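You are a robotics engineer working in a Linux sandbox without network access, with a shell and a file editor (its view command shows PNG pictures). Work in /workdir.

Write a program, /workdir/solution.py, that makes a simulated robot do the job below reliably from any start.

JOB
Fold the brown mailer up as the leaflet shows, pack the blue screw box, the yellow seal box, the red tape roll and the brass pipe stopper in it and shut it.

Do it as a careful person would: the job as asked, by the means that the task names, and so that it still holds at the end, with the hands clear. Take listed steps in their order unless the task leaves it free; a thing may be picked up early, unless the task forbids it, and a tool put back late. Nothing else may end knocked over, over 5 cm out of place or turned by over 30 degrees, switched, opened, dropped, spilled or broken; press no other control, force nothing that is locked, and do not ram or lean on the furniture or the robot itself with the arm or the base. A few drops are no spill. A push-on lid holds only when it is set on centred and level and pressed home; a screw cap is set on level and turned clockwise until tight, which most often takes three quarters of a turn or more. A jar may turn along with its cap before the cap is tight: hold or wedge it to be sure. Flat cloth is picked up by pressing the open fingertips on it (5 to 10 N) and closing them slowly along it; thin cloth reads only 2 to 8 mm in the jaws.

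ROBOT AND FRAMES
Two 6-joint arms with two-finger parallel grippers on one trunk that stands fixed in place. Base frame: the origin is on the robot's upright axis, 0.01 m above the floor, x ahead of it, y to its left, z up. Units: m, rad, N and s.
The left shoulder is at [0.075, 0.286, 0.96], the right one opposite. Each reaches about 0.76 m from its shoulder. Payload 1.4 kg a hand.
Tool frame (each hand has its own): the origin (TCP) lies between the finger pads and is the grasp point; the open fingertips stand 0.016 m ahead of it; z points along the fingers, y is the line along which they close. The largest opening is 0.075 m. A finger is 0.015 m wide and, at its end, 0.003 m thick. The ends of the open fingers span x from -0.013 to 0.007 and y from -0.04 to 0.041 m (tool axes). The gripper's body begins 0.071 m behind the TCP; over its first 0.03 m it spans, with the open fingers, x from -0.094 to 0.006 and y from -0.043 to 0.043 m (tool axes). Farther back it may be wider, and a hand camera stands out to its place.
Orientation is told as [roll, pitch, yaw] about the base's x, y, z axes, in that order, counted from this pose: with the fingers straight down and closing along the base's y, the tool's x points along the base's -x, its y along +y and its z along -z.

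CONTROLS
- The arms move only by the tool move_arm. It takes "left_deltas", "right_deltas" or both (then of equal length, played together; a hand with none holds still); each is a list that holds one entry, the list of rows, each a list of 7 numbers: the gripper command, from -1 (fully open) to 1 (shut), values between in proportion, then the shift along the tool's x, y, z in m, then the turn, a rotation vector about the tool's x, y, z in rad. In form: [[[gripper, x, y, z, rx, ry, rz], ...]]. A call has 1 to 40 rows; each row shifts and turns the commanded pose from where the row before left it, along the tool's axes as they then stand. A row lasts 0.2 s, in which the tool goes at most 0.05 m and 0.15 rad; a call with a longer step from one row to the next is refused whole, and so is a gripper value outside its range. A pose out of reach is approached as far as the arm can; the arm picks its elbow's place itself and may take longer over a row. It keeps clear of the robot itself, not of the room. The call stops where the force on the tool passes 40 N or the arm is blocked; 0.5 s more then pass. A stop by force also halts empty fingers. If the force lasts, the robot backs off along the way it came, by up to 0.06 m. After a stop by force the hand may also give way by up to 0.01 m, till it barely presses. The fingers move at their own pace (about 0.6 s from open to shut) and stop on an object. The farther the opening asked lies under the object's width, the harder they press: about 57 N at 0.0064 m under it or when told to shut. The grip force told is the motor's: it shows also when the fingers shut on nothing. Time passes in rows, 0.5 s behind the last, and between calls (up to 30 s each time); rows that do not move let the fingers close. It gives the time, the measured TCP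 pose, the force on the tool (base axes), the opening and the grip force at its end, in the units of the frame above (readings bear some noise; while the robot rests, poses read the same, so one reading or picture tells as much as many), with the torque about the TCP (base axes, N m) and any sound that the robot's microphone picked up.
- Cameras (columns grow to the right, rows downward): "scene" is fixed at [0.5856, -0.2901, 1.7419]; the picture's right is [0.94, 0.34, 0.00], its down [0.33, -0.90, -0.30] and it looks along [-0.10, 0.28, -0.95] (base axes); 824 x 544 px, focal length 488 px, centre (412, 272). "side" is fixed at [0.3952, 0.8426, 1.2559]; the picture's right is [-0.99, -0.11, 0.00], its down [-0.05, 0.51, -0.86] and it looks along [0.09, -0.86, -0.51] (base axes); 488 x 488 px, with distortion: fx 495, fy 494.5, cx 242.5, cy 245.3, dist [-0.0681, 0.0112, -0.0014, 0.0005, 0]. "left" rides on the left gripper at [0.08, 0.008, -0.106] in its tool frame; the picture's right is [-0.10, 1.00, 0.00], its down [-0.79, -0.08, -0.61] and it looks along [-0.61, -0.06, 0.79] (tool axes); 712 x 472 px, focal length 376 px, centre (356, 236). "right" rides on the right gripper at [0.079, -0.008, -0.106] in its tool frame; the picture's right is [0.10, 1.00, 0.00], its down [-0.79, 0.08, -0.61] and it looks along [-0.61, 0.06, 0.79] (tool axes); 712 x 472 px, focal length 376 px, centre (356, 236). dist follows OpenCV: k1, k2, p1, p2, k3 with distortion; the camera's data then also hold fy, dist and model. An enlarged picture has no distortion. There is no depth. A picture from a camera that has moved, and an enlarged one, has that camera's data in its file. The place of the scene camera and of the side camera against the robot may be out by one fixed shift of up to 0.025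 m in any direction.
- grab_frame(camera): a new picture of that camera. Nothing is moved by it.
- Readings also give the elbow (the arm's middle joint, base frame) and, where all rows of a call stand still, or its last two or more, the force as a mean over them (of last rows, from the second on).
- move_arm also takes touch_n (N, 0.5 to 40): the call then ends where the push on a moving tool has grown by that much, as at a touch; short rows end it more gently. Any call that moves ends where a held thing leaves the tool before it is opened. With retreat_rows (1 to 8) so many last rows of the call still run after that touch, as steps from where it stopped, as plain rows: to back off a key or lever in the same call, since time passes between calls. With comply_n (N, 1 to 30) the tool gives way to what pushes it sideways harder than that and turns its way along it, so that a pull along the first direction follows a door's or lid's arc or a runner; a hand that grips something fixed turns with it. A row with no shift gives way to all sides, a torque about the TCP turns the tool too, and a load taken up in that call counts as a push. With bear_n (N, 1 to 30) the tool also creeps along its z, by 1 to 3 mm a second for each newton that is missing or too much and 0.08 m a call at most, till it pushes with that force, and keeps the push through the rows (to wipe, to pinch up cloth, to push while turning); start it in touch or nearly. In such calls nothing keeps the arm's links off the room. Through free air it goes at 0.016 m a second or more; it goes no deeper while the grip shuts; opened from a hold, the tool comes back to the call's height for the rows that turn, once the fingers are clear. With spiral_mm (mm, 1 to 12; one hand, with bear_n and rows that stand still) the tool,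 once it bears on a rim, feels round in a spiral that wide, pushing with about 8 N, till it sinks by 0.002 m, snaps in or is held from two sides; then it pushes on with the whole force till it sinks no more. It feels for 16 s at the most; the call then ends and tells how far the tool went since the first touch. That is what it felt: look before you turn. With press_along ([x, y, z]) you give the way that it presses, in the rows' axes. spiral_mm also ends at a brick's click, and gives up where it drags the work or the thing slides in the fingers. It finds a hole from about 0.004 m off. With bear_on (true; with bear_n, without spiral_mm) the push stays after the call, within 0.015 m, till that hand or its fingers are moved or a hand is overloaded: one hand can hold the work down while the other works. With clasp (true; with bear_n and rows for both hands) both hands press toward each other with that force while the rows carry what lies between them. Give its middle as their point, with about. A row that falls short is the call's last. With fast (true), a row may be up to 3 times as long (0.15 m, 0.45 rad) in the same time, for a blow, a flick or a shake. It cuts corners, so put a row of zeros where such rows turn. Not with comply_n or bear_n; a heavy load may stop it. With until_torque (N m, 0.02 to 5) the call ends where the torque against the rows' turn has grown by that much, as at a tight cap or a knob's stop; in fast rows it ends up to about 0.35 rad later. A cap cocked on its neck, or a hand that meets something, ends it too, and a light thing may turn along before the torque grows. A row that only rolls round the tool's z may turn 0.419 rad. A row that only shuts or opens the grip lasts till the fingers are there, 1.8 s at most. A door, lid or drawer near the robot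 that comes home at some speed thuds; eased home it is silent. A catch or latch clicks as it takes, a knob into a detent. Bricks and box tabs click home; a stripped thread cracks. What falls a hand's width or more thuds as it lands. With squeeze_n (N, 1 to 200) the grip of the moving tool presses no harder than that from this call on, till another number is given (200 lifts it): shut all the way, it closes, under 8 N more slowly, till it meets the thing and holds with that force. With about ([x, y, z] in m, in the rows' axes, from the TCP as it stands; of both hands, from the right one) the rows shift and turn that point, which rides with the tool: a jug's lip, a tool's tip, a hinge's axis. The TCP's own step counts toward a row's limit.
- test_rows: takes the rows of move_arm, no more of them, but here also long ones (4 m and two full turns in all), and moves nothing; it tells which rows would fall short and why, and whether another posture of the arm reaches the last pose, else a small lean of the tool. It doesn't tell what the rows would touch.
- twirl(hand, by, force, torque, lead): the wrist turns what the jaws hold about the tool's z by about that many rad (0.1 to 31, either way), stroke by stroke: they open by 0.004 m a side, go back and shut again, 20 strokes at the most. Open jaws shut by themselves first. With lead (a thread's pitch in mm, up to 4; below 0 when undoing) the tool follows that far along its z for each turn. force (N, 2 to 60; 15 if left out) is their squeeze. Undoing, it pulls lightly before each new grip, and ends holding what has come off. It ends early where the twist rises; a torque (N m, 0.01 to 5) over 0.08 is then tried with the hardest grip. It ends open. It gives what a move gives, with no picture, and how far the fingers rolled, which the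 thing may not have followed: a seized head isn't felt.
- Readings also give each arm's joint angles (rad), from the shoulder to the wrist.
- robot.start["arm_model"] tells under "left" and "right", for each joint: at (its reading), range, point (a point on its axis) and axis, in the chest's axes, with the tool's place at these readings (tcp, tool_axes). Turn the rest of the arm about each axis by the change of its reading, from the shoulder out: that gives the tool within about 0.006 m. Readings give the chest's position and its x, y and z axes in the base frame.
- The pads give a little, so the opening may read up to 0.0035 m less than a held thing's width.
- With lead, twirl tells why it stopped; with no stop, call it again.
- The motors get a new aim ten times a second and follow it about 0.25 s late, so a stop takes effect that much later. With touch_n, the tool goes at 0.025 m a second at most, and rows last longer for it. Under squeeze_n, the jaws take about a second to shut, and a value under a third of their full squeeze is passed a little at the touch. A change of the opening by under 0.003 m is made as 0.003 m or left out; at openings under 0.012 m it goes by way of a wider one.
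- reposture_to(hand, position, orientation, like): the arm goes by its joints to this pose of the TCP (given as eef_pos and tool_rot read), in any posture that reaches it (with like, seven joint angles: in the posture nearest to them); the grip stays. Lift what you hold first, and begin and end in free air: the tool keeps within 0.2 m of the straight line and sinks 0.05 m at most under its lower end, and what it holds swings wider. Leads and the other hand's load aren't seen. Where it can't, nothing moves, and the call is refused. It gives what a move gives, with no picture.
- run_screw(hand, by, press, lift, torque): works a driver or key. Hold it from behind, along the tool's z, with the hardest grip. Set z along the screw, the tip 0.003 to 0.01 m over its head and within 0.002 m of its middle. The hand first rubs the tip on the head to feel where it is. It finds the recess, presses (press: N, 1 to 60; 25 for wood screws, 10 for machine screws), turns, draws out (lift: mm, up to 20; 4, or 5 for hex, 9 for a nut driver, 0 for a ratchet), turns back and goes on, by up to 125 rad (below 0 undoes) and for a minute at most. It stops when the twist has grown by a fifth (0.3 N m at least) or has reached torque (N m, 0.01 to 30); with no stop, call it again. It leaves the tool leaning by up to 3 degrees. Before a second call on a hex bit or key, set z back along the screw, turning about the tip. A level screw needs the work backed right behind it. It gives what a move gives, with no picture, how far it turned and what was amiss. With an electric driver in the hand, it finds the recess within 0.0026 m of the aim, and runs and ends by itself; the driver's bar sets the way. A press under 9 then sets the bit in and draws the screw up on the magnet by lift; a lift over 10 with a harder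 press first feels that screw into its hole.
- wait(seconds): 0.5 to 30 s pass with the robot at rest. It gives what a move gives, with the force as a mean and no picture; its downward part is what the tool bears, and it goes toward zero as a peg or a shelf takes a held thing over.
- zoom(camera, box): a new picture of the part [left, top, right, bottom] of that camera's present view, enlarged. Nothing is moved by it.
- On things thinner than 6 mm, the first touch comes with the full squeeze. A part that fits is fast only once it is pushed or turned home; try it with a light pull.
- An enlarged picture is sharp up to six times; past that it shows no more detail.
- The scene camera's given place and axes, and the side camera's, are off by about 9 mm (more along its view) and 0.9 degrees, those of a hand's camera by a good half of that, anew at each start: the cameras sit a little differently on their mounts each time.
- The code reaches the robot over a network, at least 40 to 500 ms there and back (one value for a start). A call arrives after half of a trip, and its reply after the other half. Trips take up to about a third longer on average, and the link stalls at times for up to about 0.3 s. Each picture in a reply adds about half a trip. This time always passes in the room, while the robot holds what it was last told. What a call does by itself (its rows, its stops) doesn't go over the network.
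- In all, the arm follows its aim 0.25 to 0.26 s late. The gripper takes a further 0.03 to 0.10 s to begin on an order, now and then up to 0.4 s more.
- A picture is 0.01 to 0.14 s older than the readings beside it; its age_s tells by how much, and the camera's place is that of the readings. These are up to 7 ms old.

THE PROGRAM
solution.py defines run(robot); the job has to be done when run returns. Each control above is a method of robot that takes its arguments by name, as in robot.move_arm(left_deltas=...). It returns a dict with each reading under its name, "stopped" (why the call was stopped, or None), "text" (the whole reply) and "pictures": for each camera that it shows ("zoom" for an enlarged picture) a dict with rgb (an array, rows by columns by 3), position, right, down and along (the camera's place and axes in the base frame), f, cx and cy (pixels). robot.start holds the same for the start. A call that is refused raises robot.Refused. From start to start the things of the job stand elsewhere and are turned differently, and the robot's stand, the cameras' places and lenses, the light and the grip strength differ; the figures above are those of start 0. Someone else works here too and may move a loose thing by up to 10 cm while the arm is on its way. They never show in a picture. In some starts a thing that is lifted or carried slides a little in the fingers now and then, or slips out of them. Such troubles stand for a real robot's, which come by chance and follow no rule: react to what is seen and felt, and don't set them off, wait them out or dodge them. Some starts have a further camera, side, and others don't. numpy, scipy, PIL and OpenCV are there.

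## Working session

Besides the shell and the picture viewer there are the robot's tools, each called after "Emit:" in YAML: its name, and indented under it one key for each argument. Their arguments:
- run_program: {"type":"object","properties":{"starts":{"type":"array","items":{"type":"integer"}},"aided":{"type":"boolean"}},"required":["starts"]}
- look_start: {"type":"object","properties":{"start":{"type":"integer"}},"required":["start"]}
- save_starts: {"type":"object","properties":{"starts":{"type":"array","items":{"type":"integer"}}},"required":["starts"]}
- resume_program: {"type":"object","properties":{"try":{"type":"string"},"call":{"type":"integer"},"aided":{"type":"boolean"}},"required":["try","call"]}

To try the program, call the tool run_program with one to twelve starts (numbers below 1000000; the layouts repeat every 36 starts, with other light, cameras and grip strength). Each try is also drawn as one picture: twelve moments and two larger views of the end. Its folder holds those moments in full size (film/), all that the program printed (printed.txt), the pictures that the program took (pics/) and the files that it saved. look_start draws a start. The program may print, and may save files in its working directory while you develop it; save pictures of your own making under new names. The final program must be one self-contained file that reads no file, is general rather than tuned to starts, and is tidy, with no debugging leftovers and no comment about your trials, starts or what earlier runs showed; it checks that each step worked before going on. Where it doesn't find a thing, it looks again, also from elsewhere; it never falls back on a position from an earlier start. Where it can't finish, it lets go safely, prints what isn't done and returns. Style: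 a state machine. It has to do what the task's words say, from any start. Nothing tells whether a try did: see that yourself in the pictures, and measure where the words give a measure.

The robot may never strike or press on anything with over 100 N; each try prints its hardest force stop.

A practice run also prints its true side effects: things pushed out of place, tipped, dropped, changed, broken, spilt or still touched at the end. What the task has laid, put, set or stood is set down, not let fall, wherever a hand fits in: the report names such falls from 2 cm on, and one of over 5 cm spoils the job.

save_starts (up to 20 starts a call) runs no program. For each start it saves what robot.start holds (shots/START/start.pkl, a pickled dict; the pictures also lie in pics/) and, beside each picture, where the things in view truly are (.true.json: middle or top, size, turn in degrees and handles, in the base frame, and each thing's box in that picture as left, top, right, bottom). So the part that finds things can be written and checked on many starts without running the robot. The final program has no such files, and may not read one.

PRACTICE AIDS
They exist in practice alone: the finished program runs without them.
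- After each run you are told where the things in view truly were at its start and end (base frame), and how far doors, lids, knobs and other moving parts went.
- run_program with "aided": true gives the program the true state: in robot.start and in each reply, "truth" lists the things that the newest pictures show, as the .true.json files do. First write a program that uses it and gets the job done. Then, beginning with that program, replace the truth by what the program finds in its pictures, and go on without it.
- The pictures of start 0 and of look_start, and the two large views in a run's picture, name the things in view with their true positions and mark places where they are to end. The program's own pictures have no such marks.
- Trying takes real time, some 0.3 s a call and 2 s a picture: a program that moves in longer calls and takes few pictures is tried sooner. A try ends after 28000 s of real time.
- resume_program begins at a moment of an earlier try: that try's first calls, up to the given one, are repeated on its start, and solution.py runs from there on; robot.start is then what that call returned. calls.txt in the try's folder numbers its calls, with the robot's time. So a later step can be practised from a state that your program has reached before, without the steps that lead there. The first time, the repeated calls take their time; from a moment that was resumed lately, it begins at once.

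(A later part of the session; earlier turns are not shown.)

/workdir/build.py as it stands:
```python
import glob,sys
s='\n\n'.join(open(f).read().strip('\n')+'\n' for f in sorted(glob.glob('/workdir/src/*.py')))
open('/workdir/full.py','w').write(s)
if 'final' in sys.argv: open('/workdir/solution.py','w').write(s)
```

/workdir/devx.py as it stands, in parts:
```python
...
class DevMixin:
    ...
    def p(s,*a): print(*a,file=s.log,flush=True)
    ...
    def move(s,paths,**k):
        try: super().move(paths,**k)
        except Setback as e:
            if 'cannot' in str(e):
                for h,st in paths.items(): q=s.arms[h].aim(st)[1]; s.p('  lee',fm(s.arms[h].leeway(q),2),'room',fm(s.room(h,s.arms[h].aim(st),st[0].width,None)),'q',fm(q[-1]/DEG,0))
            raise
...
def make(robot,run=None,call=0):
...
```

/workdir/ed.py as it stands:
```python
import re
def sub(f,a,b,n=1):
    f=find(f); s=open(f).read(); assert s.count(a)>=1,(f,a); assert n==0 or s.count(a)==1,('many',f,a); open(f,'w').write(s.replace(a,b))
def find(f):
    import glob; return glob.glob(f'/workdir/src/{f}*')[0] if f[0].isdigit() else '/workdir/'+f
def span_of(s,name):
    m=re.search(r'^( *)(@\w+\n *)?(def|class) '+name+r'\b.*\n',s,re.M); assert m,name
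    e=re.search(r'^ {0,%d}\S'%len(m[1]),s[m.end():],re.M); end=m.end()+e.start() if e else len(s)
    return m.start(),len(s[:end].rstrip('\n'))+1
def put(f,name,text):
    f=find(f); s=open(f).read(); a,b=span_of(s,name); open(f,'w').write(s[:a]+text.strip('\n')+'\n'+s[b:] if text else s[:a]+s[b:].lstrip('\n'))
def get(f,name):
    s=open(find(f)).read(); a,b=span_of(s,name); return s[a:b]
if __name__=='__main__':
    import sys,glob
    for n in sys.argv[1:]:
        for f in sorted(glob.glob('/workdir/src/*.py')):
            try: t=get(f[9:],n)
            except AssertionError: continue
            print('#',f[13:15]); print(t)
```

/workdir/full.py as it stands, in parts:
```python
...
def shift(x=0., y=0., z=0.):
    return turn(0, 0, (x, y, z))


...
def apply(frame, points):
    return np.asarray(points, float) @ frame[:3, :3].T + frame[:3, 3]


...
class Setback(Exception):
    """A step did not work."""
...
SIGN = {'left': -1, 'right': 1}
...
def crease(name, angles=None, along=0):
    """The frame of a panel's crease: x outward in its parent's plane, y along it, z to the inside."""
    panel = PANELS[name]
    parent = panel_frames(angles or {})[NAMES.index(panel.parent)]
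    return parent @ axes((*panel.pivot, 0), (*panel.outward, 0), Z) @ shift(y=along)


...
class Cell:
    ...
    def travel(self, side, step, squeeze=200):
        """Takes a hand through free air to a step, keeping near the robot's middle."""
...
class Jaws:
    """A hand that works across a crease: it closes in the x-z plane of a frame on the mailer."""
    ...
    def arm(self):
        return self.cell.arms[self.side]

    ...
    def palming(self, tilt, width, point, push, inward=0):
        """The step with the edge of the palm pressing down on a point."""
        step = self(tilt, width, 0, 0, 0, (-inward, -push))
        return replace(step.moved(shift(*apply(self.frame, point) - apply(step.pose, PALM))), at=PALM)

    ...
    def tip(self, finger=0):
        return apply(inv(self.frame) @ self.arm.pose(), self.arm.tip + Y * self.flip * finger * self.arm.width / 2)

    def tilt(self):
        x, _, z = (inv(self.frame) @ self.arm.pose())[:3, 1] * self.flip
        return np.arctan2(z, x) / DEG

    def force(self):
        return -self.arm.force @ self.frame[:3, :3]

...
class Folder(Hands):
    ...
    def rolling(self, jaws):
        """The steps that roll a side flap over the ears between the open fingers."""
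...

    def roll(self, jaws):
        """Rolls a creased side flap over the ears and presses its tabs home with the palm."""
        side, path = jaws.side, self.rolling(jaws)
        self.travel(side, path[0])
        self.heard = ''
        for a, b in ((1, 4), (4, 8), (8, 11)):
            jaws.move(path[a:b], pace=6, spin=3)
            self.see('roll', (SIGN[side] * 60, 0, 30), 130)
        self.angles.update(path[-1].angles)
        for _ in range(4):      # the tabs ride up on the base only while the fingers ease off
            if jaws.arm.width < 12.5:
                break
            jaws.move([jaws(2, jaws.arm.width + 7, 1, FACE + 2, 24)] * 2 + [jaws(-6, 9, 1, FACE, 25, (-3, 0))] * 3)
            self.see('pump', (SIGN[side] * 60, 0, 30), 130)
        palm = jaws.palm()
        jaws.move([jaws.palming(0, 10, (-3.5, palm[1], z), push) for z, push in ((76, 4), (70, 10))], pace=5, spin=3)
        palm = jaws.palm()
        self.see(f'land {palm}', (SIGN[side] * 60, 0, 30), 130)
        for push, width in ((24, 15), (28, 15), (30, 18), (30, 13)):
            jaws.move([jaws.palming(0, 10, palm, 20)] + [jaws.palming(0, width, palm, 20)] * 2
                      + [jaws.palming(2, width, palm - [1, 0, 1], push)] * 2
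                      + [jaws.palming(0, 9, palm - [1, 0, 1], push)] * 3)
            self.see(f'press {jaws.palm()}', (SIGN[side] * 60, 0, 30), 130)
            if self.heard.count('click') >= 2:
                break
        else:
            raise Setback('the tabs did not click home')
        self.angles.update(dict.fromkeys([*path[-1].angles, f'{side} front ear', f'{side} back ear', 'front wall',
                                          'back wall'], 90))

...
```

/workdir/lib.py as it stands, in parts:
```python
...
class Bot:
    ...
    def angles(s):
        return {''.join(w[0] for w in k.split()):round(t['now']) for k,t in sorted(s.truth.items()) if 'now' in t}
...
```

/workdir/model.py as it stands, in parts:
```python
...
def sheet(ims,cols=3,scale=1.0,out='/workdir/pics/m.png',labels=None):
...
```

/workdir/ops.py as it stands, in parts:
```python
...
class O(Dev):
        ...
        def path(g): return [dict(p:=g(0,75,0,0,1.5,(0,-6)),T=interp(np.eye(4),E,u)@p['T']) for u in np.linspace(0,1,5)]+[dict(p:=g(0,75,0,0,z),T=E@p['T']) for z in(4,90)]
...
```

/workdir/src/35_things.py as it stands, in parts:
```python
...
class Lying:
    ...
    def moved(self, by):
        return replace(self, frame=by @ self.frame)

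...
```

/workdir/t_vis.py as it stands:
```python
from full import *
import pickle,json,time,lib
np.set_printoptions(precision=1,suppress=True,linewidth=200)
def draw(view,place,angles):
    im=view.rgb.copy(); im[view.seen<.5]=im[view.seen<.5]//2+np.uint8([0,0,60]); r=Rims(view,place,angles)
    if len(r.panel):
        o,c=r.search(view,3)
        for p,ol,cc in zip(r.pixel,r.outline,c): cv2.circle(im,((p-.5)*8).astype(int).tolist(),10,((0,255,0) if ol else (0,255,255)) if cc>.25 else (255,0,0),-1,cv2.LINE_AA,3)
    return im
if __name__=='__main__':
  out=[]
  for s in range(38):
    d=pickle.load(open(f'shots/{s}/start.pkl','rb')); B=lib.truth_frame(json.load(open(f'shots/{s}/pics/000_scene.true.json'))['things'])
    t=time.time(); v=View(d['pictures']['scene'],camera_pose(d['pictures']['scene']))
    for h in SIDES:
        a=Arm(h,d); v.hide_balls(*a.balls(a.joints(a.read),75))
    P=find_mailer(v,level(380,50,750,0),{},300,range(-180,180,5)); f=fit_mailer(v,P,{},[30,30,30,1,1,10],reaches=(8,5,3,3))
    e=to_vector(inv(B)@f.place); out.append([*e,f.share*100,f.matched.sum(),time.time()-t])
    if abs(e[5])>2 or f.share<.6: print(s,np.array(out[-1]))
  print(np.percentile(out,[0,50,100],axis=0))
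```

Emit:
resume_program:
  try: "080_start20"
  call: 329
  aided: true

```text
start 20: the program crashed; ended at 1022 s after 15 calls; force stops 1, the hardest at 41 N; side effects: order box right side is still touched; order box right inner is still touched; order box left side is still touched; order box left inner is still touched; order box left roll is still touched; picture: runs/082_start20/film.png
truly, at the start (base frame, m): brown mailer middle [0.323, 0.13, 0.76], turned -52.0 degrees; blue screw box middle [0.643, -0.18, 0.771], turned -55.0 degrees; brown mailer inside top [0.327, 0.133, 0.762], turned -52.0 degrees; yellow seal box middle [0.66, -0.098, 0.771], turned -55.0 degrees; red tape roll middle [0.554, -0.158, 0.771], turned -59.0 degrees; brass pipe stopper middle [0.585, -0.226, 0.773], turned -59.0 degrees; brown mailer front wall middle [0.254, 0.075, 0.76], turned to 0.0 degrees (shut 90.0, open 0.0); brown mailer right front ear middle [0.326, -0.014, 0.76], turned to -0.0 degrees (shut 90.0, open 0.0); brown mailer left front ear middle [0.183, 0.166, 0.76], turned to -0.0 degrees (shut 90.0, open 0.0); brown mailer right outer wall middle [0.401, 0.031, 0.76], turned to -0.0 degrees (shut 90.0, open 0.0); brown mailer right wall top middle [0.424, 0.003, 0.76], turned to 0.0 degrees (shut 90.0, open 0.0); brown mailer left outer wall middle [0.245, 0.229, 0.76], turned to -0.0 degrees (shut 90.0, open 0.0); brown mailer back wall middle [0.393, 0.185, 0.76], turned to -0.0 degrees (shut 90.0, open 0.0); brown mailer right inner wall middle [0.445, -0.025, 0.76], turned to 0.0 degrees (shut 90.0, open 0.0); brown mailer right back ear middle [0.463, 0.094, 0.76], turned to 0.0 degrees (shut 90.0, open 0.0); brown mailer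 left wall top middle [0.223, 0.257, 0.76], turned to 0.0 degrees (shut 90.0, open 0.0)
truly, at the end (base frame, m): brown mailer middle [0.436, 0.109, 0.762], turned -78.0 degrees; blue screw box middle [0.643, -0.18, 0.771], turned -55.0 degrees; brown mailer inside top [0.44, 0.11, 0.763], turned -78.0 degrees; yellow seal box middle [0.66, -0.098, 0.771], turned -55.0 degrees; red tape roll middle [0.554, -0.158, 0.771], turned -59.0 degrees; brass pipe stopper middle [0.585, -0.226, 0.773], turned -59.0 degrees; brown mailer left outer wall middle [0.416, 0.2, 0.794], turned to 90.4 degrees (shut 90.0, open 0.0); brown mailer left inner wall middle [0.418, 0.192, 0.797], turned to 108.2 degrees (shut 90.0, open 0.0); brown mailer right wall top middle [0.453, 0.021, 0.826], turned to 90.4 degrees (shut 90.0, open 0.0); brown mailer right inner wall middle [0.453, 0.024, 0.794], turned to 90.0 degrees (shut 90.0, open 0.0); brown mailer right outer wall middle [0.454, 0.018, 0.794], turned to 89.7 degrees (shut 90.0, open 0.0); brown mailer right front ear middle [0.422, 0.014, 0.793], turned to 89.5 degrees (shut 90.0, open 0.0); brown mailer left wall top middle [0.416, 0.197, 0.828], turned to 68.6 degrees (shut 90.0, open 0.0); brown mailer left front ear middle [0.385, 0.19, 0.793], turned to 91.1 degrees (shut 90.0, open 0.0); brown mailer right lid wing middle [0.513, 0.017, 0.883], turned to 0.3 degrees (shut 90.0, open 0.0); brown mailer back wall middle [0.491, 0.121, 0.795], turned to 89.2 degrees (shut 90.0, open 0.0)
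truly, parts that move: brown mailer front wall turns from 90 (shut) to 0 (open) degrees: 0 at the start, 0 to 0 on the way, 0 at the end; brown mailer right front ear turns from 90 (shut) to 0 (open) degrees: -0 at the start, -0 to 89.5 on the way, 89.5 at the end; brown mailer left front ear turns from 90 (shut) to 0 (open) degrees: -0 at the start, -0 to 92.5 on the way, 91.1 at the end; brown mailer right outer wall turns from 90 (shut) to 0 (open) degrees: -0 at the start, -0 to 89.8 on the way, 89.7 at the end; brown mailer right wall top turns from 90 (shut) to 0 (open) degrees: 0 at the start, 0 to 90.4 on the way, 90.4 at the end; brown mailer left outer wall turns from 90 (shut) to 0 (open) degrees: -0 at the start, -0 to 90.5 on the way, 90.4 at the end; brown mailer back wall turns from 90 (shut) to 0 (open) degrees: -0 at the start, -0 to 89.2 on the way, 89.2 at the end; brown mailer right inner wall turns from 90 (shut) to 0 (open) degrees: 0 at the start, 0 to 90.1 on the way, 90 at the end
Traceback (most recent call last):
  File "solution.py", line 11, in run
    jaws.move([jaws.palming(tilt,width, palm, push,inw)]*3)
    ~~~~~~~~~^^^^^^^^^^^^^^^^^^^^^^^^^^^^^^^^^^^^^^^^^^^^^^
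  File "/workdir/devx.py", line 87, in _told
    try: _move(j,steps,**k)
         ~~~~~^^^^^^^^^^^^^
  File "/workdir/full.py", line 1116, in move
    self.cell.move({self.side: steps}, **options)
    ~~~~~~~~~~~~~~^^^^^^^^^^^^^^^^^^^^^^^^^^^^^^^
  File "/workdir/devx.py", line 58, in move
    try: super().move(paths,**k)
         ~~~~~~~~~~~~^^^^^^^^^^^
  File "/workdir/full.py", line 834, in move
    self.send(orders, pace, spin, squeeze)
    ~~~~~~~~~^^^^^^^^^^^^^^^^^^^^^^^^^^^^^
  File "/workdir/devx.py", line 53, in send
    s.save(); super().send(orders,pace,*a)
              ~~~~~~~~~~~~^^^^^^^^^^^^^^^^
  File "/workdir/full.py", line 820, in send
    raise Setback(trouble)
full.Setback: stopped in row 3 (left hand): the force on the tool passed its limit at 41 N (the readings are from after the stop); the commanded pose is now the measured one
```

```bash
cd /workdir && ./lg 150
```

```text
#### 082_start20
[-0.1 68.8 75.9]
  c330 STOP stopped in row 6 (left hand): the held thing left the tool; the commanded pose is now the measured one
S0 c334 0 10 18 4 P[-3.  68.4 72.8] in-5.6 a0.6 w8.3 F[ -4.4  -7.5 -20.7]  liw120 lwt59 @-11 12 0 y3 t0
S1 c337 4 16 20 7 P[-7.3 71.  69.5] in-14.7 a1.7 w17.1 F[ -5.5   1.8 -15.7]  liw102 lwt71 @-11 12 0 y3 t0
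S2 c340 5 16 26 9 P[-8.8 71.3 68.5] in-14.3 a4.1 w18.1 F[-11.6   2.6 -26.8]  lfe92 liw102 lwt71 @-11 12 0 y3 t0
S3 c343 5 16 26 9 P[-8.9 72.1 66.7] in-13.8 a4.7 w18.2 F[-11.4   1.8 -26.5]  lfe92 liw102 lwt71 @-11 12 0 y3 t0
  c344 STOP stopped in row 3 (left hand): the force on the tool passed its limit at 41 N (the readings are from after the 
```

```bash
cd /workdir && cat > solution.py <<'E'
import sys; sys.path.insert(0,'/workdir')
from devx import *
def run(robot):
    c=make(robot,'80',329); side='left'
    jaws=Jaws(c,side,crease(f'{side} outer wall', along=SIGN[side]*30),1,-45)
    see=lambda n:c.see(f'{n} P{jaws.palm()} in{jaws.tip(-1)[0]:.1f} a{jaws.tilt():.1f} w{jaws.arm.width:.1f} F{jaws.force()} {c.heard}', (SIGN[side] * 60, 0, 30), 130)
    palm = jaws.palm(); c.p(palm)
    jaws.move([jaws.palming(0,0, (-3.5, palm[1], z), push) for z, push in ((76, 4), (70, 10))], pace=5, spin=3,squeeze=6)
    see('land')
    for width,push,sq in ((0,14,45),(0,24,5),(0,24,5),(0,18,45),(14,24,45),(0,18,45),(14,24,45)):
        palm=jaws.palm()
        jaws.move([jaws.palming(0,width, palm, push,push/5)]*4,squeeze=sq)
        see(f'{width} {push} {sq}')
        if 'click' in c.heard: break
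E
python3 build.py
```

```text
(no output)
```

Emit:
resume_program:
  try: "080_start20"
  call: 329
  aided: true

```text
start 20: the program ran to its end; ended at 1017 s after 12 calls; force stops 0; side effects: order box right side is still touched; order box right inner is still touched; order box left side is still touched; order box left inner is still touched; order box left roll is still touched; picture: runs/083_start20/film.png
truly, at the start (base frame, m): brown mailer middle [0.323, 0.13, 0.76], turned -52.0 degrees; blue screw box middle [0.643, -0.18, 0.771], turned -55.0 degrees; brown mailer inside top [0.327, 0.133, 0.762], turned -52.0 degrees; yellow seal box middle [0.66, -0.098, 0.771], turned -55.0 degrees; red tape roll middle [0.554, -0.158, 0.771], turned -59.0 degrees; brass pipe stopper middle [0.585, -0.226, 0.773], turned -59.0 degrees; brown mailer front wall middle [0.254, 0.075, 0.76], turned to 0.0 degrees (shut 90.0, open 0.0); brown mailer right front ear middle [0.326, -0.014, 0.76], turned to -0.0 degrees (shut 90.0, open 0.0); brown mailer left front ear middle [0.183, 0.166, 0.76], turned to -0.0 degrees (shut 90.0, open 0.0); brown mailer right outer wall middle [0.401, 0.031, 0.76], turned to -0.0 degrees (shut 90.0, open 0.0); brown mailer right wall top middle [0.424, 0.003, 0.76], turned to 0.0 degrees (shut 90.0, open 0.0); brown mailer left outer wall middle [0.245, 0.229, 0.76], turned to -0.0 degrees (shut 90.0, open 0.0); brown mailer back wall middle [0.393, 0.185, 0.76], turned to -0.0 degrees (shut 90.0, open 0.0); brown mailer right inner wall middle [0.445, -0.025, 0.76], turned to 0.0 degrees (shut 90.0, open 0.0); brown mailer right back ear middle [0.463, 0.094, 0.76], turned to 0.0 degrees (shut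 90.0, open 0.0); brown mailer left wall top middle [0.223, 0.257, 0.76], turned to 0.0 degrees (shut 90.0, open 0.0)
truly, at the end (base frame, m): brown mailer middle [0.429, 0.108, 0.76], turned -78.0 degrees; blue screw box middle [0.643, -0.18, 0.771], turned -55.0 degrees; brown mailer inside top [0.433, 0.109, 0.762], turned -78.0 degrees; yellow seal box middle [0.66, -0.098, 0.771], turned -55.0 degrees; red tape roll middle [0.554, -0.158, 0.771], turned -59.0 degrees; brass pipe stopper middle [0.585, -0.226, 0.773], turned -59.0 degrees; brown mailer left outer wall middle [0.41, 0.199, 0.793], turned to 89.8 degrees (shut 90.0, open 0.0); brown mailer left inner wall middle [0.411, 0.193, 0.795], turned to 100.1 degrees (shut 90.0, open 0.0); brown mailer right wall top middle [0.447, 0.02, 0.825], turned to 90.4 degrees (shut 90.0, open 0.0); brown mailer right inner wall middle [0.447, 0.023, 0.793], turned to 90.0 degrees (shut 90.0, open 0.0); brown mailer right outer wall middle [0.448, 0.016, 0.793], turned to 89.9 degrees (shut 90.0, open 0.0); brown mailer right front ear middle [0.416, 0.013, 0.792], turned to 89.5 degrees (shut 90.0, open 0.0); brown mailer left wall top middle [0.41, 0.196, 0.826], turned to 80.3 degrees (shut 90.0, open 0.0); brown mailer left front ear middle [0.379, 0.189, 0.792], turned to 89.5 degrees (shut 90.0, open 0.0); brown mailer right lid wing middle [0.509, 0.016, 0.88], turned to 0.3 degrees (shut 90.0, open 0.0); brown mailer back wall middle [0.485, 0.12, 0.793], turned to 89.2 degrees (shut 90.0, open 0.0)
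truly, parts that move: brown mailer front wall turns from 90 (shut) to 0 (open) degrees: 0 at the start, 0 to 0 on the way, 0 at the end; brown mailer right front ear turns from 90 (shut) to 0 (open) degrees: -0 at the start, -0 to 89.5 on the way, 89.5 at the end; brown mailer left front ear turns from 90 (shut) to 0 (open) degrees: -0 at the start, -0 to 90 on the way, 89.5 at the end; brown mailer right outer wall turns from 90 (shut) to 0 (open) degrees: -0 at the start, -0 to 89.9 on the way, 89.9 at the end; brown mailer right wall top turns from 90 (shut) to 0 (open) degrees: 0 at the start, 0 to 90.4 on the way, 90.4 at the end; brown mailer left outer wall turns from 90 (shut) to 0 (open) degrees: -0 at the start, -0 to 90.4 on the way, 89.8 at the end; brown mailer back wall turns from 90 (shut) to 0 (open) degrees: -0 at the start, -0 to 89.2 on the way, 89.2 at the end; brown mailer right inner wall turns from 90 (shut) to 0 (open) degrees: 0 at the start, 0 to 90.1 on the way, 90 at the end
```

```bash
cd /workdir && ./lg 150
```

```text
#### 083_start20
[-0.1 68.8 75.9]
S0 c332 land P[-2.4 69.6 70. ] in-6.9 a-0.2 w8.7 F[ -1.8  -0.4 -14.2]  liw113 lwt67 @-11 10 0 y3 t0
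S1 c335 0 14 45 P[-3.3 70.9 69.7] in-7.7 a-0.1 w8.5 F[ -5.    1.  -20.1]  liw113 lwt67 @-11 10 0 y3 t0
S2 c338 0 24 5 P[-3.4 70.3 69.1] in-8.0 a-0.6 w9.2 F[ -3.3   4.3 -20.3]  liw105 lwt76 @-11 10 0 y3 t0
  c339 heard click, click
S3 c341 0 24 5 P[-4.1 69.9 68.4] in-8.4 a-0.3 w9.2 F[ -3.4   1.  -23.7] click, click liw100 lwt80 @-11 10 0 y3 t0
```

```bash
cd /workdir && python3 - <<'E'
from ed import *
put('60','palming','''
    def palming(self, width, point, push):
        """The step with the edge of the palm pressing down, and a little inward, on a point."""
        step = self(0, width, 0, 0, 0, (-push / 5, -push))
        return replace(step.moved(shift(*apply(self.frame, point) - apply(step.pose, PALM))), at=PALM)
''')
put('70','roll','''
    def roll(self, jaws):
        """Rolls a creased side flap over the ears and presses its tabs home with the palm."""
        side, path = jaws.side, self.rolling(jaws)
        self.travel(side, path[0])
        self.heard = ''
        jaws.move(path[1:], pace=6, spin=3)
        self.see('roll', (SIGN[side] * 60, 0, 30), 130)
        self.angles.update(path[-1].angles)
        for _ in range(4):      # the tabs ride up on the base only while the fingers ease off
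            if jaws.arm.width < 12.5:
                break
            jaws.move([jaws(2, jaws.arm.width + 7, 1, FACE + 2, 24)] * 2 + [jaws(-6, 9, 1, FACE, 25, (-3, 0))] * 3)
            self.see('pump', (SIGN[side] * 60, 0, 30), 130)
        jaws.move([jaws.palming(0, (-3.5, jaws.palm()[1], z), push) for z, push in ((76, 4), (70, 10))],
                  pace=5, spin=3, squeeze=6)
        for _ in range(5):      # a hard grip brings the tabs over their slots, a loose one lets them slide in
            for width, push, squeeze in ((0, 14, 45), (0, 24, 5), (0, 25, 5), (14, 25, 45)):
                jaws.move([jaws.palming(width, jaws.palm(), push)] * 7, squeeze=squeeze)
            self.see(f'press {jaws.palm()} {jaws.force()}', (SIGN[side] * 60, 0, 30), 130)
            if self.heard.count('click') >= 2:
                break
        else:
            raise Setback('the tabs did not click home')
        self.angles.update(dict.fromkeys([*path[-1].angles, f'{side} front ear', f'{side} back ear', 'front wall',
                                          'back wall'], 90))
''')
E
cat src/35_things.py; python3 ed.py find_thing find_patches fit_thing; ./rs 80 304 lock_left_wall 1 fold_right_wing
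```

```text
# ---------------------------------------------------------------- loose things

def rounded(size, radius):
    """Points round a rectangle with rounded corners, and the outward direction at each."""
    angles = (np.arange(0, 360, 90)[:, None] + np.linspace(.01, 89.99, 7)).ravel()
    outward = np.c_[cos(angles), sin(angles), 0 * angles]
    return np.sign(outward) * (np.array(size) / 2 - radius) + radius * outward, outward


@dataclass
class Kind:
    hues: tuple
    size: tuple
    rounding: float = 0
    label: float = 0        # width of the white strip on its top
    taper: float = 1        # of its top against its foot
    banded: bool = False    # its sides have another colour
    hollow: bool = False

    def skin(self):
        """The corners of its coloured faces about its middle, and where each one's face looks."""
        ring, outward = rounded(self.size, self.rounding)
        up = np.tile(Z, (len(ring), 1))
        top, foot = ring * self.taper + up * self.size[2] / 2, ring - up * self.size[2] / 2
        faces = [(np.maximum(top, (-np.inf, self.label - self.size[1] / 2, 0)), up), (foot, -up)]
        return np.concatenate(faces if self.banded else faces + [(top, outward), (foot, outward)], 1)


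TRAY = 'green tray'
KINDS = {'blue screw box': Kind((152, 205), (56, 32, 16), label=10),
         'yellow seal box': Kind((8, 45), (52, 36, 16), label=11.5),
         'red tape roll': Kind((-55, -6), (47, 47, 16), 23.5, banded=True),
         'brass pipe stopper': Kind((6, 55), (26, 26, 19), 13, taper=.8),
         TRAY: Kind((90, 150), (159, 219, 22), 12, hollow=True)}
GOODS = [name for name in KINDS if name != TRAY]


@dataclass
class Lying:
    """A loose thing as it lies: a level frame under its middle, and its size along that frame."""
    frame: np.ndarray
    size: np.ndarray
    rounding: float
    hollow: bool = False

    def moved(self, by):
        return replace(self, frame=by @ self.frame)

    def outline(self):
        ring = apply(self.frame, rounded(self.size, self.rounding)[0])
        return np.linspace(ring, np.roll(ring, 1, 0), 6, endpoint=False).reshape(-1, 3)

    def beside(self, points):
        """How far the points lie from it as seen from above."""
        half = self.size[:2] / 2 - self.rounding
        return box_distance(apply(inv(self.frame), points)[..., :2], -half, half) - self.rounding

    def distance(self, points):
        aside = abs(self.beside(points) + 2) - 2 if self.hollow else self.beside(points)
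        return box_distance(np.stack([aside, points[..., 2] - self.frame[2, 3] - self.size[2]], -1), -np.inf, 0)
# 40
def find_thing(view, kind, floor):
    """The thing of this kind that fits one of the patches best, or None."""
    patches = find_patches(view, kind, floor)
    for stances, need in (([np.eye(4)], .62), ([turn(0, np.pi), turn(0, np.pi / 2), turn(1, np.pi / 2)], .8)):
        score, lying = max((fit_thing(view, kind, stance, level(*foot, yaw), rim)
                            for (rim, foot), stance, yaw in product(patches, stances, range(0, 360, 45))),
                           key=lambda fit: fit[0], default=(0, None))
        view.score = score
        if score > need:
            return lying
    return None

# 40
def find_patches(view, kind, floor):
    """Rim and foot of each patch that has about a kind's colour and size; floor tells the height under a point."""
    patches = []
    for contour in cv2.findContours(view.coloured(kind.hues), cv2.RETR_EXTERNAL, cv2.CHAIN_APPROX_NONE)[0]:
        corners = cv2.convexHull(contour)[:, 0]
        ring = np.r_[corners, corners[:1]] + .5
        lengths = np.r_[0, np.cumsum(norm(np.diff(ring, axis=0)))]
        rim = np.stack([np.interp(np.linspace(0, lengths[-1], 60), lengths, part) for part in ring.T], -1)
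        height = floor(view.on_plane(rim.mean(0), floor(0 * Z) + kind.size[2] / 2))
        middle = view.on_plane(rim.mean(0), height + kind.size[2] / 2)
        share = cv2.contourArea(corners) * (view.project(middle)[1] / view.focal[0]) ** 2 / np.prod(kind.size[:2])
        if .15 < share < 2.5 and norm(middle[:2]) < 1100:
            patches.append((abs(np.log(share)), rim, np.r_[middle[:2], height]))
    return [patch[1:] for patch in sorted(patches, key=lambda patch: patch[0])[:4]]

# 40
def fit_thing(view, kind, stance, start, rim):
    """Moves a thing that rests in this stance from start onto the rim of a patch; gives how well it fits, and it."""
    size = abs(stance[:3, :3]) @ kind.size
    points, normals = (apply(stance, part) for part in kind.skin())
    points[:, 2] += size[2] / 2
    scale = view.project(start[:3, 3])[1] / view.focal[0]

    def shown(frame):
        facing = dot(normals, unit(apply(inv(frame), view.pose[:3, 3]) - points))
        return view.project(apply(frame, points[facing >= min(.12, np.quantile(facing, .8))]))[0]

    def gaps(v):
        return (outside(fence(shown(start @ level(*v[:2], 0, v[2]))), rim) + .5) * scale
    v, slack = np.zeros(3), 1 + scale + size.max() / 80
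    for soft in (size.max() / 5, 2 * slack):      # what hides a part of the thing only draws the patch's rim inward
        v = least_squares(lambda v: np.maximum(gap := gaps(v), soft * np.tanh(gap / soft)), v, max_nfev=10).x
    frame = start @ level(*v[:2], 0, v[2])
    areas = [cv2.contourArea(cv2.convexHull(np.float32(pixels))) for pixels in (rim, shown(frame))]
    return (np.exp(-(gaps(v) / slack) ** 2 / 2).mean() * min(areas) / max(areas),
            Lying(frame, size, kind.rounding * round(abs(stance[2, 2])), kind.hollow))
```

Emit:
resume_program:
  try: "080_start20"
  call: 304
  aided: true

```text
start 20: the program ran to its end; ended at 1160 s after 82 calls; force stops 0; side effects: order tray was pushed out of place; picture: runs/084_start20/film.png
truly, at the start (base frame, m): brown mailer middle [0.323, 0.13, 0.76], turned -52.0 degrees; blue screw box middle [0.643, -0.18, 0.771], turned -55.0 degrees; brown mailer inside top [0.327, 0.133, 0.762], turned -52.0 degrees; yellow seal box middle [0.66, -0.098, 0.771], turned -55.0 degrees; red tape roll middle [0.554, -0.158, 0.771], turned -59.0 degrees; brass pipe stopper middle [0.585, -0.226, 0.773], turned -59.0 degrees; brown mailer front wall middle [0.254, 0.075, 0.76], turned to 0.0 degrees (shut 90.0, open 0.0); brown mailer right front ear middle [0.326, -0.014, 0.76], turned to -0.0 degrees (shut 90.0, open 0.0); brown mailer left front ear middle [0.183, 0.166, 0.76], turned to -0.0 degrees (shut 90.0, open 0.0); brown mailer right outer wall middle [0.401, 0.031, 0.76], turned to -0.0 degrees (shut 90.0, open 0.0); brown mailer right wall top middle [0.424, 0.003, 0.76], turned to 0.0 degrees (shut 90.0, open 0.0); brown mailer left outer wall middle [0.245, 0.229, 0.76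], turned to -0.0 degrees (shut 90.0, open 0.0); brown mailer back wall middle [0.393, 0.185, 0.76], turned to -0.0 degrees (shut 90.0, open 0.0); brown mailer right inner wall middle [0.445, -0.025, 0.76], turned to 0.0 degrees (shut 90.0, open 0.0); brown mailer right back ear middle [0.463, 0.094, 0.76], turned to 0.0 degrees (shut 90.0, open 0.0); brown mailer left wall top middle [0.223, 0.257, 0.76], turned to 0.0 degrees (shut 90.0, open 0.0)
truly, at the end (base frame, m): brown mailer middle [0.369, 0.111, 0.76], turned -82.0 degrees; blue screw box middle [0.566, -0.126, 0.771], turned -56.0 degrees; brown mailer inside top [0.373, 0.112, 0.762], turned -82.0 degrees; yellow seal box middle [0.584, -0.044, 0.771], turned -56.0 degrees; red tape roll middle [0.477, -0.103, 0.771], turned -60.0 degrees; brass pipe stopper middle [0.507, -0.171, 0.773], turned -60.0 degrees; green order tray middle [0.547, -0.103, 0.77], turned -60.0 degrees; brown mailer right lid wing middle [0.441, 0.015, 0.881], turned to 0.3 degrees (shut 90.0, open 0.0); brown mailer right wall top middle [0.381, 0.022, 0.825], turned to 89.1 degrees (shut 90.0, open 0.0); brown mailer right outer wall middle [0.382, 0.019, 0.793], turned to 89.6 degrees (shut 90.0, open 0.0); brown mailer right inner wall middle [0.381, 0.026, 0.794], turned to 90.3 degrees (shut 90.0, open 0.0); brown mailer lid middle [0.426, 0.12, 0.88], turned to -0.5 degrees (shut 90.0, open 0.0); brown mailer back wall middle [0.425, 0.119, 0.793], turned to 89.5 degrees (shut 90.0, open 0.0); brown mailer tuck flap middle [0.428, 0.12, 0.964], turned to 0.1 degrees (shut 90.0, open 0.0); brown mailer left wall top middle [0.356, 0.201, 0.826], turned to 88.7 degrees (shut 90.0, open 0.0); brown mailer front wall middle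 [0.313, 0.103, 0.793], turned to 89.9 degrees (shut 90.0, open 0.0)
truly, parts that move: brown mailer front wall turns from 90 (shut) to 0 (open) degrees: 0 at the start, 0 to 90 on the way, 89.9 at the end; brown mailer right front ear turns from 90 (shut) to 0 (open) degrees: -0 at the start, -10.1 to 159.4 on the way, 89.6 at the end; brown mailer left front ear turns from 90 (shut) to 0 (open) degrees: -0 at the start, -0 to 95.1 on the way, 89.5 at the end; brown mailer right outer wall turns from 90 (shut) to 0 (open) degrees: -0 at the start, -0 to 90.5 on the way, 89.6 at the end; brown mailer right wall top turns from 90 (shut) to 0 (open) degrees: 0 at the start, -3.1 to 91.6 on the way, 89.1 at the end; brown mailer left outer wall turns from 90 (shut) to 0 (open) degrees: -0 at the start, -0.1 to 90.4 on the way, 89.6 at the end; brown mailer back wall turns from 90 (shut) to 0 (open) degrees: -0 at the start, -0 to 89.8 on the way, 89.5 at the end; brown mailer right inner wall turns from 90 (shut) to 0 (open) degrees: 0 at the start, 0 to 130.7 on the way, 90.3 at the end
Setback in pack_goods: the blue screw box is not where it was
```

```bash
cd /workdir && ./lg 150
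```

```text
#### 084_start20
== 304 lock_left_wall
V0 c307 0.83/461 d 4 -3 -1 1 | fw88 lfe94 liw18
choose right -1 39 93 10 0 ease 0.22 | 1 -45 -93 30 | 1 -25 -165 0
S1 c316 raised liw20 low73 @-10 9 0 y2 t0
  c321 STOP stopped in row 3 (left hand): the held thing left the tool; the commanded pose is now the measured one
S2 c324 roll liw123 lwt53 @-11 10 0 y3 t0
S3 c331 press [-5.5 68.3 67.2] [ -3.2   0.8 -25.2] liw109 lwt69 @-11 10 0 y3 t0
  c333 heard click, click
S4 c337 press [-6.  68.1 66.4] [ -3.2   1.3 -24.1]  @-11 10 0 y3 t0
== 341 bring_tray
V5 c344 0.82/495 d -1 -4 0 -2 | 
bring 417 96 -82 -> 365 100 -84 0.07
tow 1 left 0 0.55
V6 c365 0.70/365 d -2 -3 0 0 | 
tray 609 -174 -> 529 -114 right 0 0.46
== 377 pack_goods
V7 c378 0.12/54 d 2 0 -0 -0 | 
V8 c381 0.84/303 d -1 2 0 -0 | 
!! 384 the blue screw box is not where it was
   at pack_goods pack
S9 c386 failed  @-7 6 1 y2 t0
```

```bash
cd /workdir && ls runs/084_start20/pics | tail -14; tail -12 runs/084_start20/calls.txt | cut -c1-100; cat mont.py pic.py; python3 - <<'E'
import cv2,glob
from model import sheet
fs=sorted(glob.glob('runs/084_start20/pics/*.png'))[-8:-2]
sheet([cv2.resize(cv2.imread(f),(712,472))[...,::-1] for f in fs],3,.7,labels=[f[-13:] for f in fs])
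E
```

```text
432_right.json
432_right.png
434_zoom.json
434_zoom.png
436_left.json
436_left.png
438_zoom.json
438_zoom.png
440_right.json
440_right.png
441_zoom.json
441_zoom.png
442_zoom.json
442_zoom.png
375 1125.0 s move_arm
376 1125.1 s grab_frame
377 1133.0 s move_arm
378 1133.2 s zoom
379 1142.4 s move_arm
380 1142.5 s grab_frame
381 1150.4 s move_arm
382 1150.8 s zoom
383 1159.3 s move_arm
384 1159.4 s grab_frame
385 1160.1 s zoom
386 1160.2 s zoom
import sys
from PIL import Image, ImageDraw
def mont(files,out,cols=2,scale=1.0):
    ims=[Image.open(f).convert('RGB') for f in files]
    w=int(max(i.size[0] for i in ims)*scale);h=int(max(i.size[1] for i in ims)*scale)
    rows=(len(ims)+cols-1)//cols
    W=Image.new('RGB',(w*cols,h*rows))
    for j,(f,im) in enumerate(zip(files,ims)):
        im=im.resize((int(im.size[0]*scale),int(im.size[1]*scale)),Image.LANCZOS)
        ImageDraw.Draw(im).text((3,3),f.split('/')[-1][:-4],fill=(255,255,0))
        W.paste(im,((j%cols)*w,(j//cols)*h))
    W.save(out)
if __name__=='__main__':
    mont(sys.argv[3:],'/workdir/pics/m.png',int(sys.argv[1]),float(sys.argv[2]))
import sys; sys.path.insert(0,'/workdir')
from devx import *
def load(run,i):
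    import glob; d=glob.glob(f'/workdir/runs/{run:03d}_*')[0]
    k=pickle.load(open(f'{d}/r{i}.pkl','rb')); rgb=cv2.imread(f'{d}/r{i}.png')[...,::-1].copy()
    v=View(dict(rgb=rgb,f=k['focal'][0],cx=k['centre'][0],cy=k['centre'][1]),k['pose']); v.seen=np.unpackbits(k['seen'])[:v.seen.size].reshape(v.seen.shape).astype(np.float32)
    return v,k
if __name__=='__main__':
  for i in (14,15,16,17,18,19):
    v,k=load(44,i); f=fit_mailer(v,k['place'],k['angles'],(10,10,1,.15,.15,4),['front wall'],(20,14,8,4,3)); print(i,round(f.angles['front wall']),f.matched[1],round(f.share,2),{n:round(t['now']) for n,t in k['truth'].items() if 'front' in n}, [ (n,t.get('middle')) for n,t in k['truth'].items() if 'front ear' in n or n=='brown mailer'])
```

View /workdir/pics/m.png

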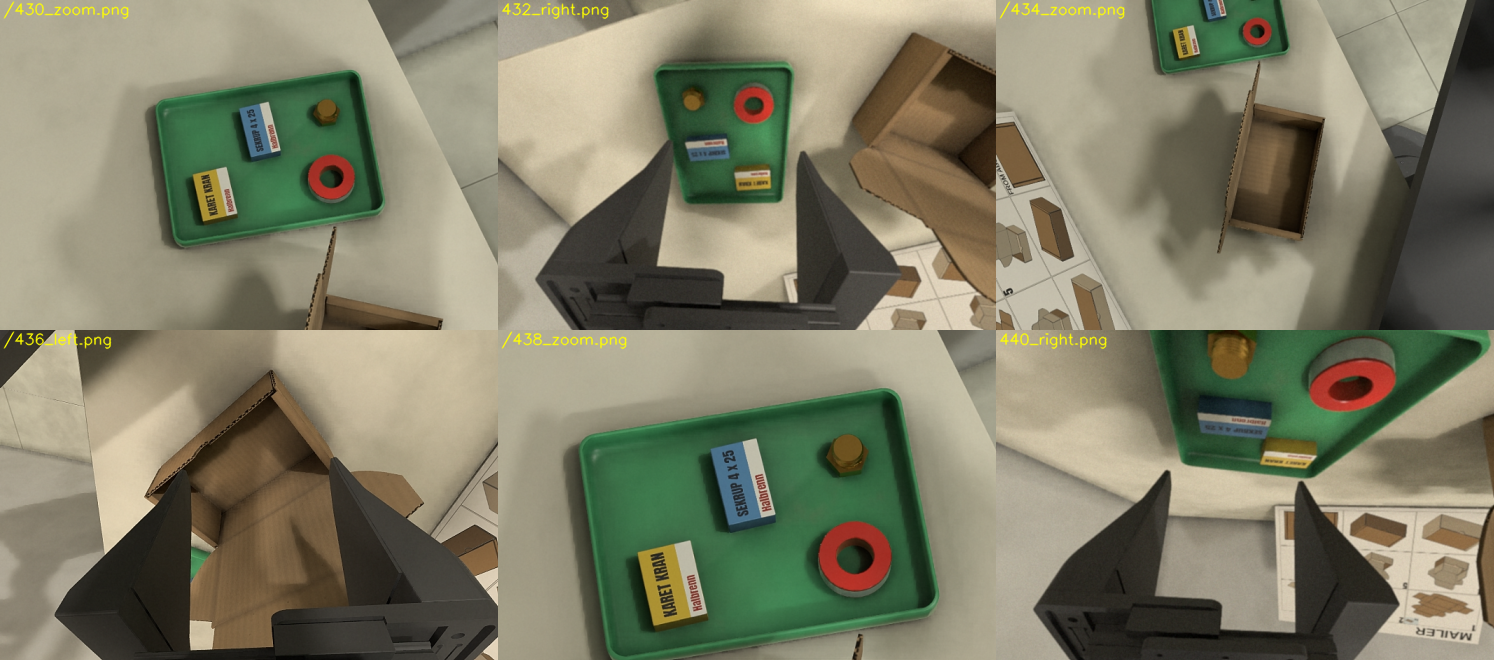

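```bash
cd /workdir && sed -n 1,200p src/40_vision.py; head -c 600 runs/084_start20/pics/434_zoom.json
```

```text
# ---------------------------------------------------------------- pictures

BROWN = .34     # log(red / blue) of the card beyond that of grey things


def camera_pose(picture):
    return axes(np.array(picture['position']) * 1000, picture['right'], picture['along'])


def disc(size):
    return cv2.getStructuringElement(cv2.MORPH_ELLIPSE, (size, size))


class View:
    """A picture with its camera and its colour features."""

    def __init__(self, picture, pose):
        self.pose, self.rgb = pose, np.asarray(picture['rgb'])
        self.focal = np.array([picture['f'], picture.get('fy') or picture['f']])
        self.centre = np.array([picture['cx'], picture['cy']])
        self.size = np.array(self.rgb.shape[1::-1])
        if picture.get('dist') is not None:
            lens = np.r_[np.c_[np.diag(self.focal), self.centre - .5], [Z]]
            self.rgb = cv2.undistort(self.rgb, lens, np.array(picture['dist'], float))
        red, green, blue = np.moveaxis(cv2.GaussianBlur(self.rgb.astype(np.float32), (0, 0), .7) + 3, -1, 0)
        self.light = np.log((red + green + blue) / 3)
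        warm, fresh = np.log(red / blue), np.log(green / np.sqrt(red * blue))
        sound = (green > 60) & (red < 250)
        counts = ndimage.gaussian_filter1d(np.histogram(warm[sound], 100, (-.2, .8))[0] * 1., 2) + 1
        grey = -.195 + .01 * np.argmax(np.sqrt(counts[:50]) + np.sqrt(counts[34:84]))
        self.warm, self.fresh = warm - np.float32(grey), fresh - np.median(fresh[abs(fresh) < .15])
        likely = (abs(self.fresh) < .1) & (self.warm < 2 * BROWN)
        self.card = np.clip(self.warm / BROWN, 0, 1) * likely
        self.brown = red - np.float32(np.exp(grey)) * blue
        self.seen = np.ones(red.shape, np.float32)

    def project(self, points, pose=None):
        local = apply(inv(self.pose if pose is None else pose), points)
        depth = local[..., 2]
        return self.centre + self.focal * local[..., :2] / np.maximum(depth, 1)[..., None], depth

    def rays(self, pixels):
        flat = (np.asarray(pixels, float) - self.centre) / self.focal
        return np.concatenate([flat, np.ones(flat.shape[:-1] + (1,))], -1) @ self.pose[:3, :3].T

    def on_plane(self, pixels, height):
        rays = self.rays(pixels)
        return self.pose[:3, 3] + rays * ((height - self.pose[2, 3]) / np.minimum(rays[..., 2:], -1e-3))

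    @staticmethod
    def sample(image, pixels):
        pixels = np.clip(pixels - .5, -9, 9999).astype(np.float32)
        return cv2.remap(image, pixels.reshape(len(pixels), -1, 2), None, cv2.INTER_LINEAR).reshape(pixels.shape[:-1])

    def coloured(self, hues):
        hue = (np.arctan2(self.fresh, self.warm) / DEG - hues[0]) % 360
        mask = ((hue < hues[1] - hues[0]) & (np.hypot(self.fresh, self.warm - .15) > .5)).astype(np.uint8)
        return cv2.morphologyEx(cv2.morphologyEx(mask, cv2.MORPH_OPEN, disc(3)), cv2.MORPH_CLOSE, disc(5))

    def hide_balls(self, centres, radii):
        for pixel, depth, radius in zip(*self.project(centres), radii):
            if depth > radius + 20:
                cv2.circle(self.seen, pixel.astype(int).tolist(), int(self.focal[0] * (radius + 14) / depth), 0, -1)

    def hide_hand(self, tool, width):
        blade = [(7, -1, 17), (-6, -1, 17), (7, 4, 17), (-6, 4, 17),
                 (7, -1, -66), (-80, -1, -66), (7, 26, -66), (-80, 26, -66)]
        body = list(product((9, -99), (-max(44, width / 2 + 26), max(44, width / 2 + 26)), (-63, -110)))
        for corners in [(np.array(blade) + [0, width / 2, 0]) * [1, k, 1] for k in (1, -1)] + [body]:
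            hull = cv2.convexHull(self.project(apply(tool, corners))[0].astype(np.int32))
            cv2.fillPoly(self.seen, [hull], 0)
            cv2.polylines(self.seen, [hull], True, 0, 9)


def find_apex(view, near):
    """The pixel of the fingertip that points up the picture near this one."""
    left, top = int(near[0]) - 36, int(near[1]) - 36
    patch = cv2.GaussianBlur(view.rgb[top:top + 84, left:left + 72, 0].astype(np.float32), (0, 0), .6)
    patch = cv2.resize(patch, None, fx=4, fy=4, interpolation=cv2.INTER_CUBIC)
    dark, bright = np.percentile(patch[-40:], 10), np.median(patch[:120])
    limit = dark + .4 * (bright - dark)
    for _ in range(3):
        labels, _ = ndimage.label(cv2.morphologyEx((patch < limit).astype(np.uint8), cv2.MORPH_OPEN,
                                                   cv2.getStructuringElement(cv2.MORPH_ELLIPSE, (13, 13))))
        counts = np.bincount(labels[-1], minlength=2)[1:]
        rows, columns = np.nonzero(labels == counts.argmax() + 1)
        if not counts.any() or rows.min() < 8:
            return None
        end = rows.min()
        crown = columns[rows < end + 14]
        middle = int(crown.mean())
        dark = np.median(patch[rows, columns][rows < end + 50])
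        bright = np.median(patch[max(0, end - 24):end - 6, max(0, middle - 24):middle + 24])
        limit = (dark + bright) / 2
    if bright < 1.5 * dark or np.ptp(crown) > 44:
        return None
    return np.array([left + (crown.mean() + .5) / 4, top + np.sort(rows)[12] / 4])


def find_camera_place(view, mount):
    """Where on the tool the hand's camera sits, by the tips of the open fingers."""
    tips = np.array([(6, -OPEN / 2 - 1.5, 15.5), (6, OPEN / 2 + 1.5, 15.5)])
    pixels = [find_apex(view, near) for near in view.project(tips, mount)[0]]
    if any(pixel is None for pixel in pixels):
        return None
    rays = view.rays(pixels) @ view.pose[:3, :3] @ mount[:3, :3].T
    lengths = np.linalg.lstsq(np.c_[-rays[0], rays[1]], tips[1] - tips[0], rcond=None)[0]
    return (tips - rays * lengths[:, None]).mean(0)


class Rims:
    """The rims of the mailer that a view should show: outlines, and cut edges in front of card."""

    def __init__(self, view, place, angles, only=None):
        frames, eye = place @ panel_frames(angles), view.pose[:3, 3]
        index = np.flatnonzero(np.isin(EDGE_PANEL, only)) if only else np.arange(len(EDGE_PANEL))
        own = frames[EDGE_PANEL[index]]
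        middle, face = carried(own, EDGE_POINT[index]), own[:, :3, 2]
        out = carried(own, EDGE_OUT[index]) - own[:, :3, 3]
        raised = middle[:, 2] > place[2, 3] + 6
        bare = EDGE_CUT[index] & raised & (dot(out, unit(eye - middle)) > .3)
        lift = np.sign(dot(face, eye - middle)) * CARD / 2 * ~bare
        points = middle + face * lift[:, None]
        pixel, depth = view.project(points)
        normal = unit((view.project(points + cross(face, out))[0] - pixel)[:, ::-1] * [-1, 1])
        normal *= np.sign(dot(normal, view.project(points + out)[0] - pixel))[:, None]
        shown = (depth > 30) & (view.sample(view.seen, pixel) > .9) & (first_hit(frames, eye, points) > 1 - 5 / depth)
        beside = normal * np.clip(2 * view.focal[0] / np.maximum(depth, 1), 2, 5)[:, None]
        outer, inner = (np.isfinite(first_hit(frames, eye, eye + view.rays(pixel + k * beside))) for k in (1, -2))
        outline = inner & ~outer
        keep = shown & (outline | bare)
        self.panel, self.flat = EDGE_PANEL[index][keep], (EDGE_POINT[index] + lift[:, None] * Z)[keep]
        self.pixel, self.normal, self.outline, self.depth = pixel[keep], normal[keep], outline[keep], depth[keep]

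    def search(self, view, reach):
        """For each rim point how many pixels outward the picture shows it, and how clearly."""
        blur = max(1., reach / 10)
        steps = np.arange(-reach - 3 * blur - 4, reach + 3 * blur + 4.1, .5)
        line = self.pixel[:, None] + self.normal[:, None] * steps[:, None]
        beside = 1.5 * self.normal[:, None, ::-1] * [-1, 1]

        def profile(image, sigma, order=0):
            values = sum(view.sample(image, line + k * beside) for k in (-1, 0, 1)) / 3
            return ndimage.gaussian_filter1d(values, 2 * sigma, 1, order) * (5 * sigma) ** order
        step = np.clip(-profile(view.card, blur + 1, 1), 0, 1)
        sharp = -profile(view.brown, blur, 1) / np.maximum(profile(view.brown, blur).max(1, keepdims=True), 8)
        groove = profile(view.light, max(blur, 2), 2) * profile(view.card, 5) * .8
        score = np.where(self.outline[:, None], np.minimum(3 * step, 1) * sharp, groove)
        score *= (profile(view.seen, blur + 1) > .97) * (abs(steps) <= reach)
        rows, best = np.arange(len(score)), (score * (1 - .4 * (steps / reach) ** 2)).argmax(1)
        before, peak, after = (score[rows, best + k] for k in (-1, 0, 1))
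        fine = np.clip(.25 * (before - after) / np.minimum(before - 2 * peak + after, -1e-6), -.5, .5)
        return steps[best] + fine, peak * (before > 0) * (after > 0)


def find_mailer(view, place, angles, reach, turns):
    """The mailer's rough place on the table, up to reach away and turned by one of the turns."""
    cell, half = 3, 120
    span = np.arange(-half - reach // cell, half + reach // cell + 1) * cell
    ground = apply(place, np.stack([*np.meshgrid(span, span), np.zeros((len(span),) * 2)], -1))
    pixels, depth = view.project(ground)
    shown = (np.clip(4 * view.sample(view.card, pixels) - 2, -1, 1) * view.sample(view.seen, pixels) * (depth > 30))
    inner = ground[reach // cell:, reach // cell:][:2 * half + 1, :2 * half + 1]
    shape = np.isfinite(first_hit(place @ panel_frames(angles), view.pose[:3, 3], inner.reshape(-1, 3)))
    shape = shape.reshape(inner.shape[:2]).astype(np.float32)
    found = []
    for angle in turns:
        turned = cv2.warpAffine(shape, cv2.getRotationMatrix2D((half, half), -float(angle), 1), shape.shape)
        scores = cv2.matchTemplate(shown.astype(np.float32), turned, cv2.TM_CCORR)
        away = span[half:len(span) - half]
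        scores -= .5 * np.hypot(*np.meshgrid(away, away)) + abs(angle)
        row, column = np.unravel_index(scores.argmax(), scores.shape)
        found.append((scores.max(), away[column], away[row], 0, angle))
    return place @ level(*max(found)[1:])


def find_angle(view, place, angles, name, choices):
    """Of the choices, the fold angle at which the picture shows most of the rims that move with it."""
    scores = []
    for angle in choices:
        rims = Rims(view, place, {**angles, name: angle}, family(name))
        scores.append((np.minimum(rims.search(view, 5)[1], .6) - .15).sum() if len(rims.panel) else 0)
    return choices[np.argmax(scores)], max(scores)


@dataclass
class Fit:
    place: np.ndarray
    angles: dict
    matched: np.ndarray     # rim points of each panel that the picture shows where they should be
    share: float            # of all rim points that it should show


def fit_mailer(view, place, angles, doubt, free=(), reaches=(14, 8, 4, 3, 3)):
    """Moves the mailer's place, within about doubt, and the free angles onto the picture's edges."""
    def state(v):
        return place @ from_vector(v), {**angles, **{n: angles.get(n, 0) + d for n, d in zip(loose, v[6:])}}
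    loose = {**{name: 1.5 for name, angle in angles.items() if abs(angle) > 5}, **dict.fromkeys(free, 10)}
    spread = np.r_[doubt, list(loose.values())]
    v = np.zeros(len(spread))
{"position": [0.3869, 0.2454, 1.8074], "right": [-0.9385, -0.3454, 0.0], "down": [-0.3329, 0.9045, -0.2666], "along": [0.0921, -0.2502, -0.9638], "f": 1055.9, "cx": 399.5, "cy": 129.8, "age_s": 0.043}
```

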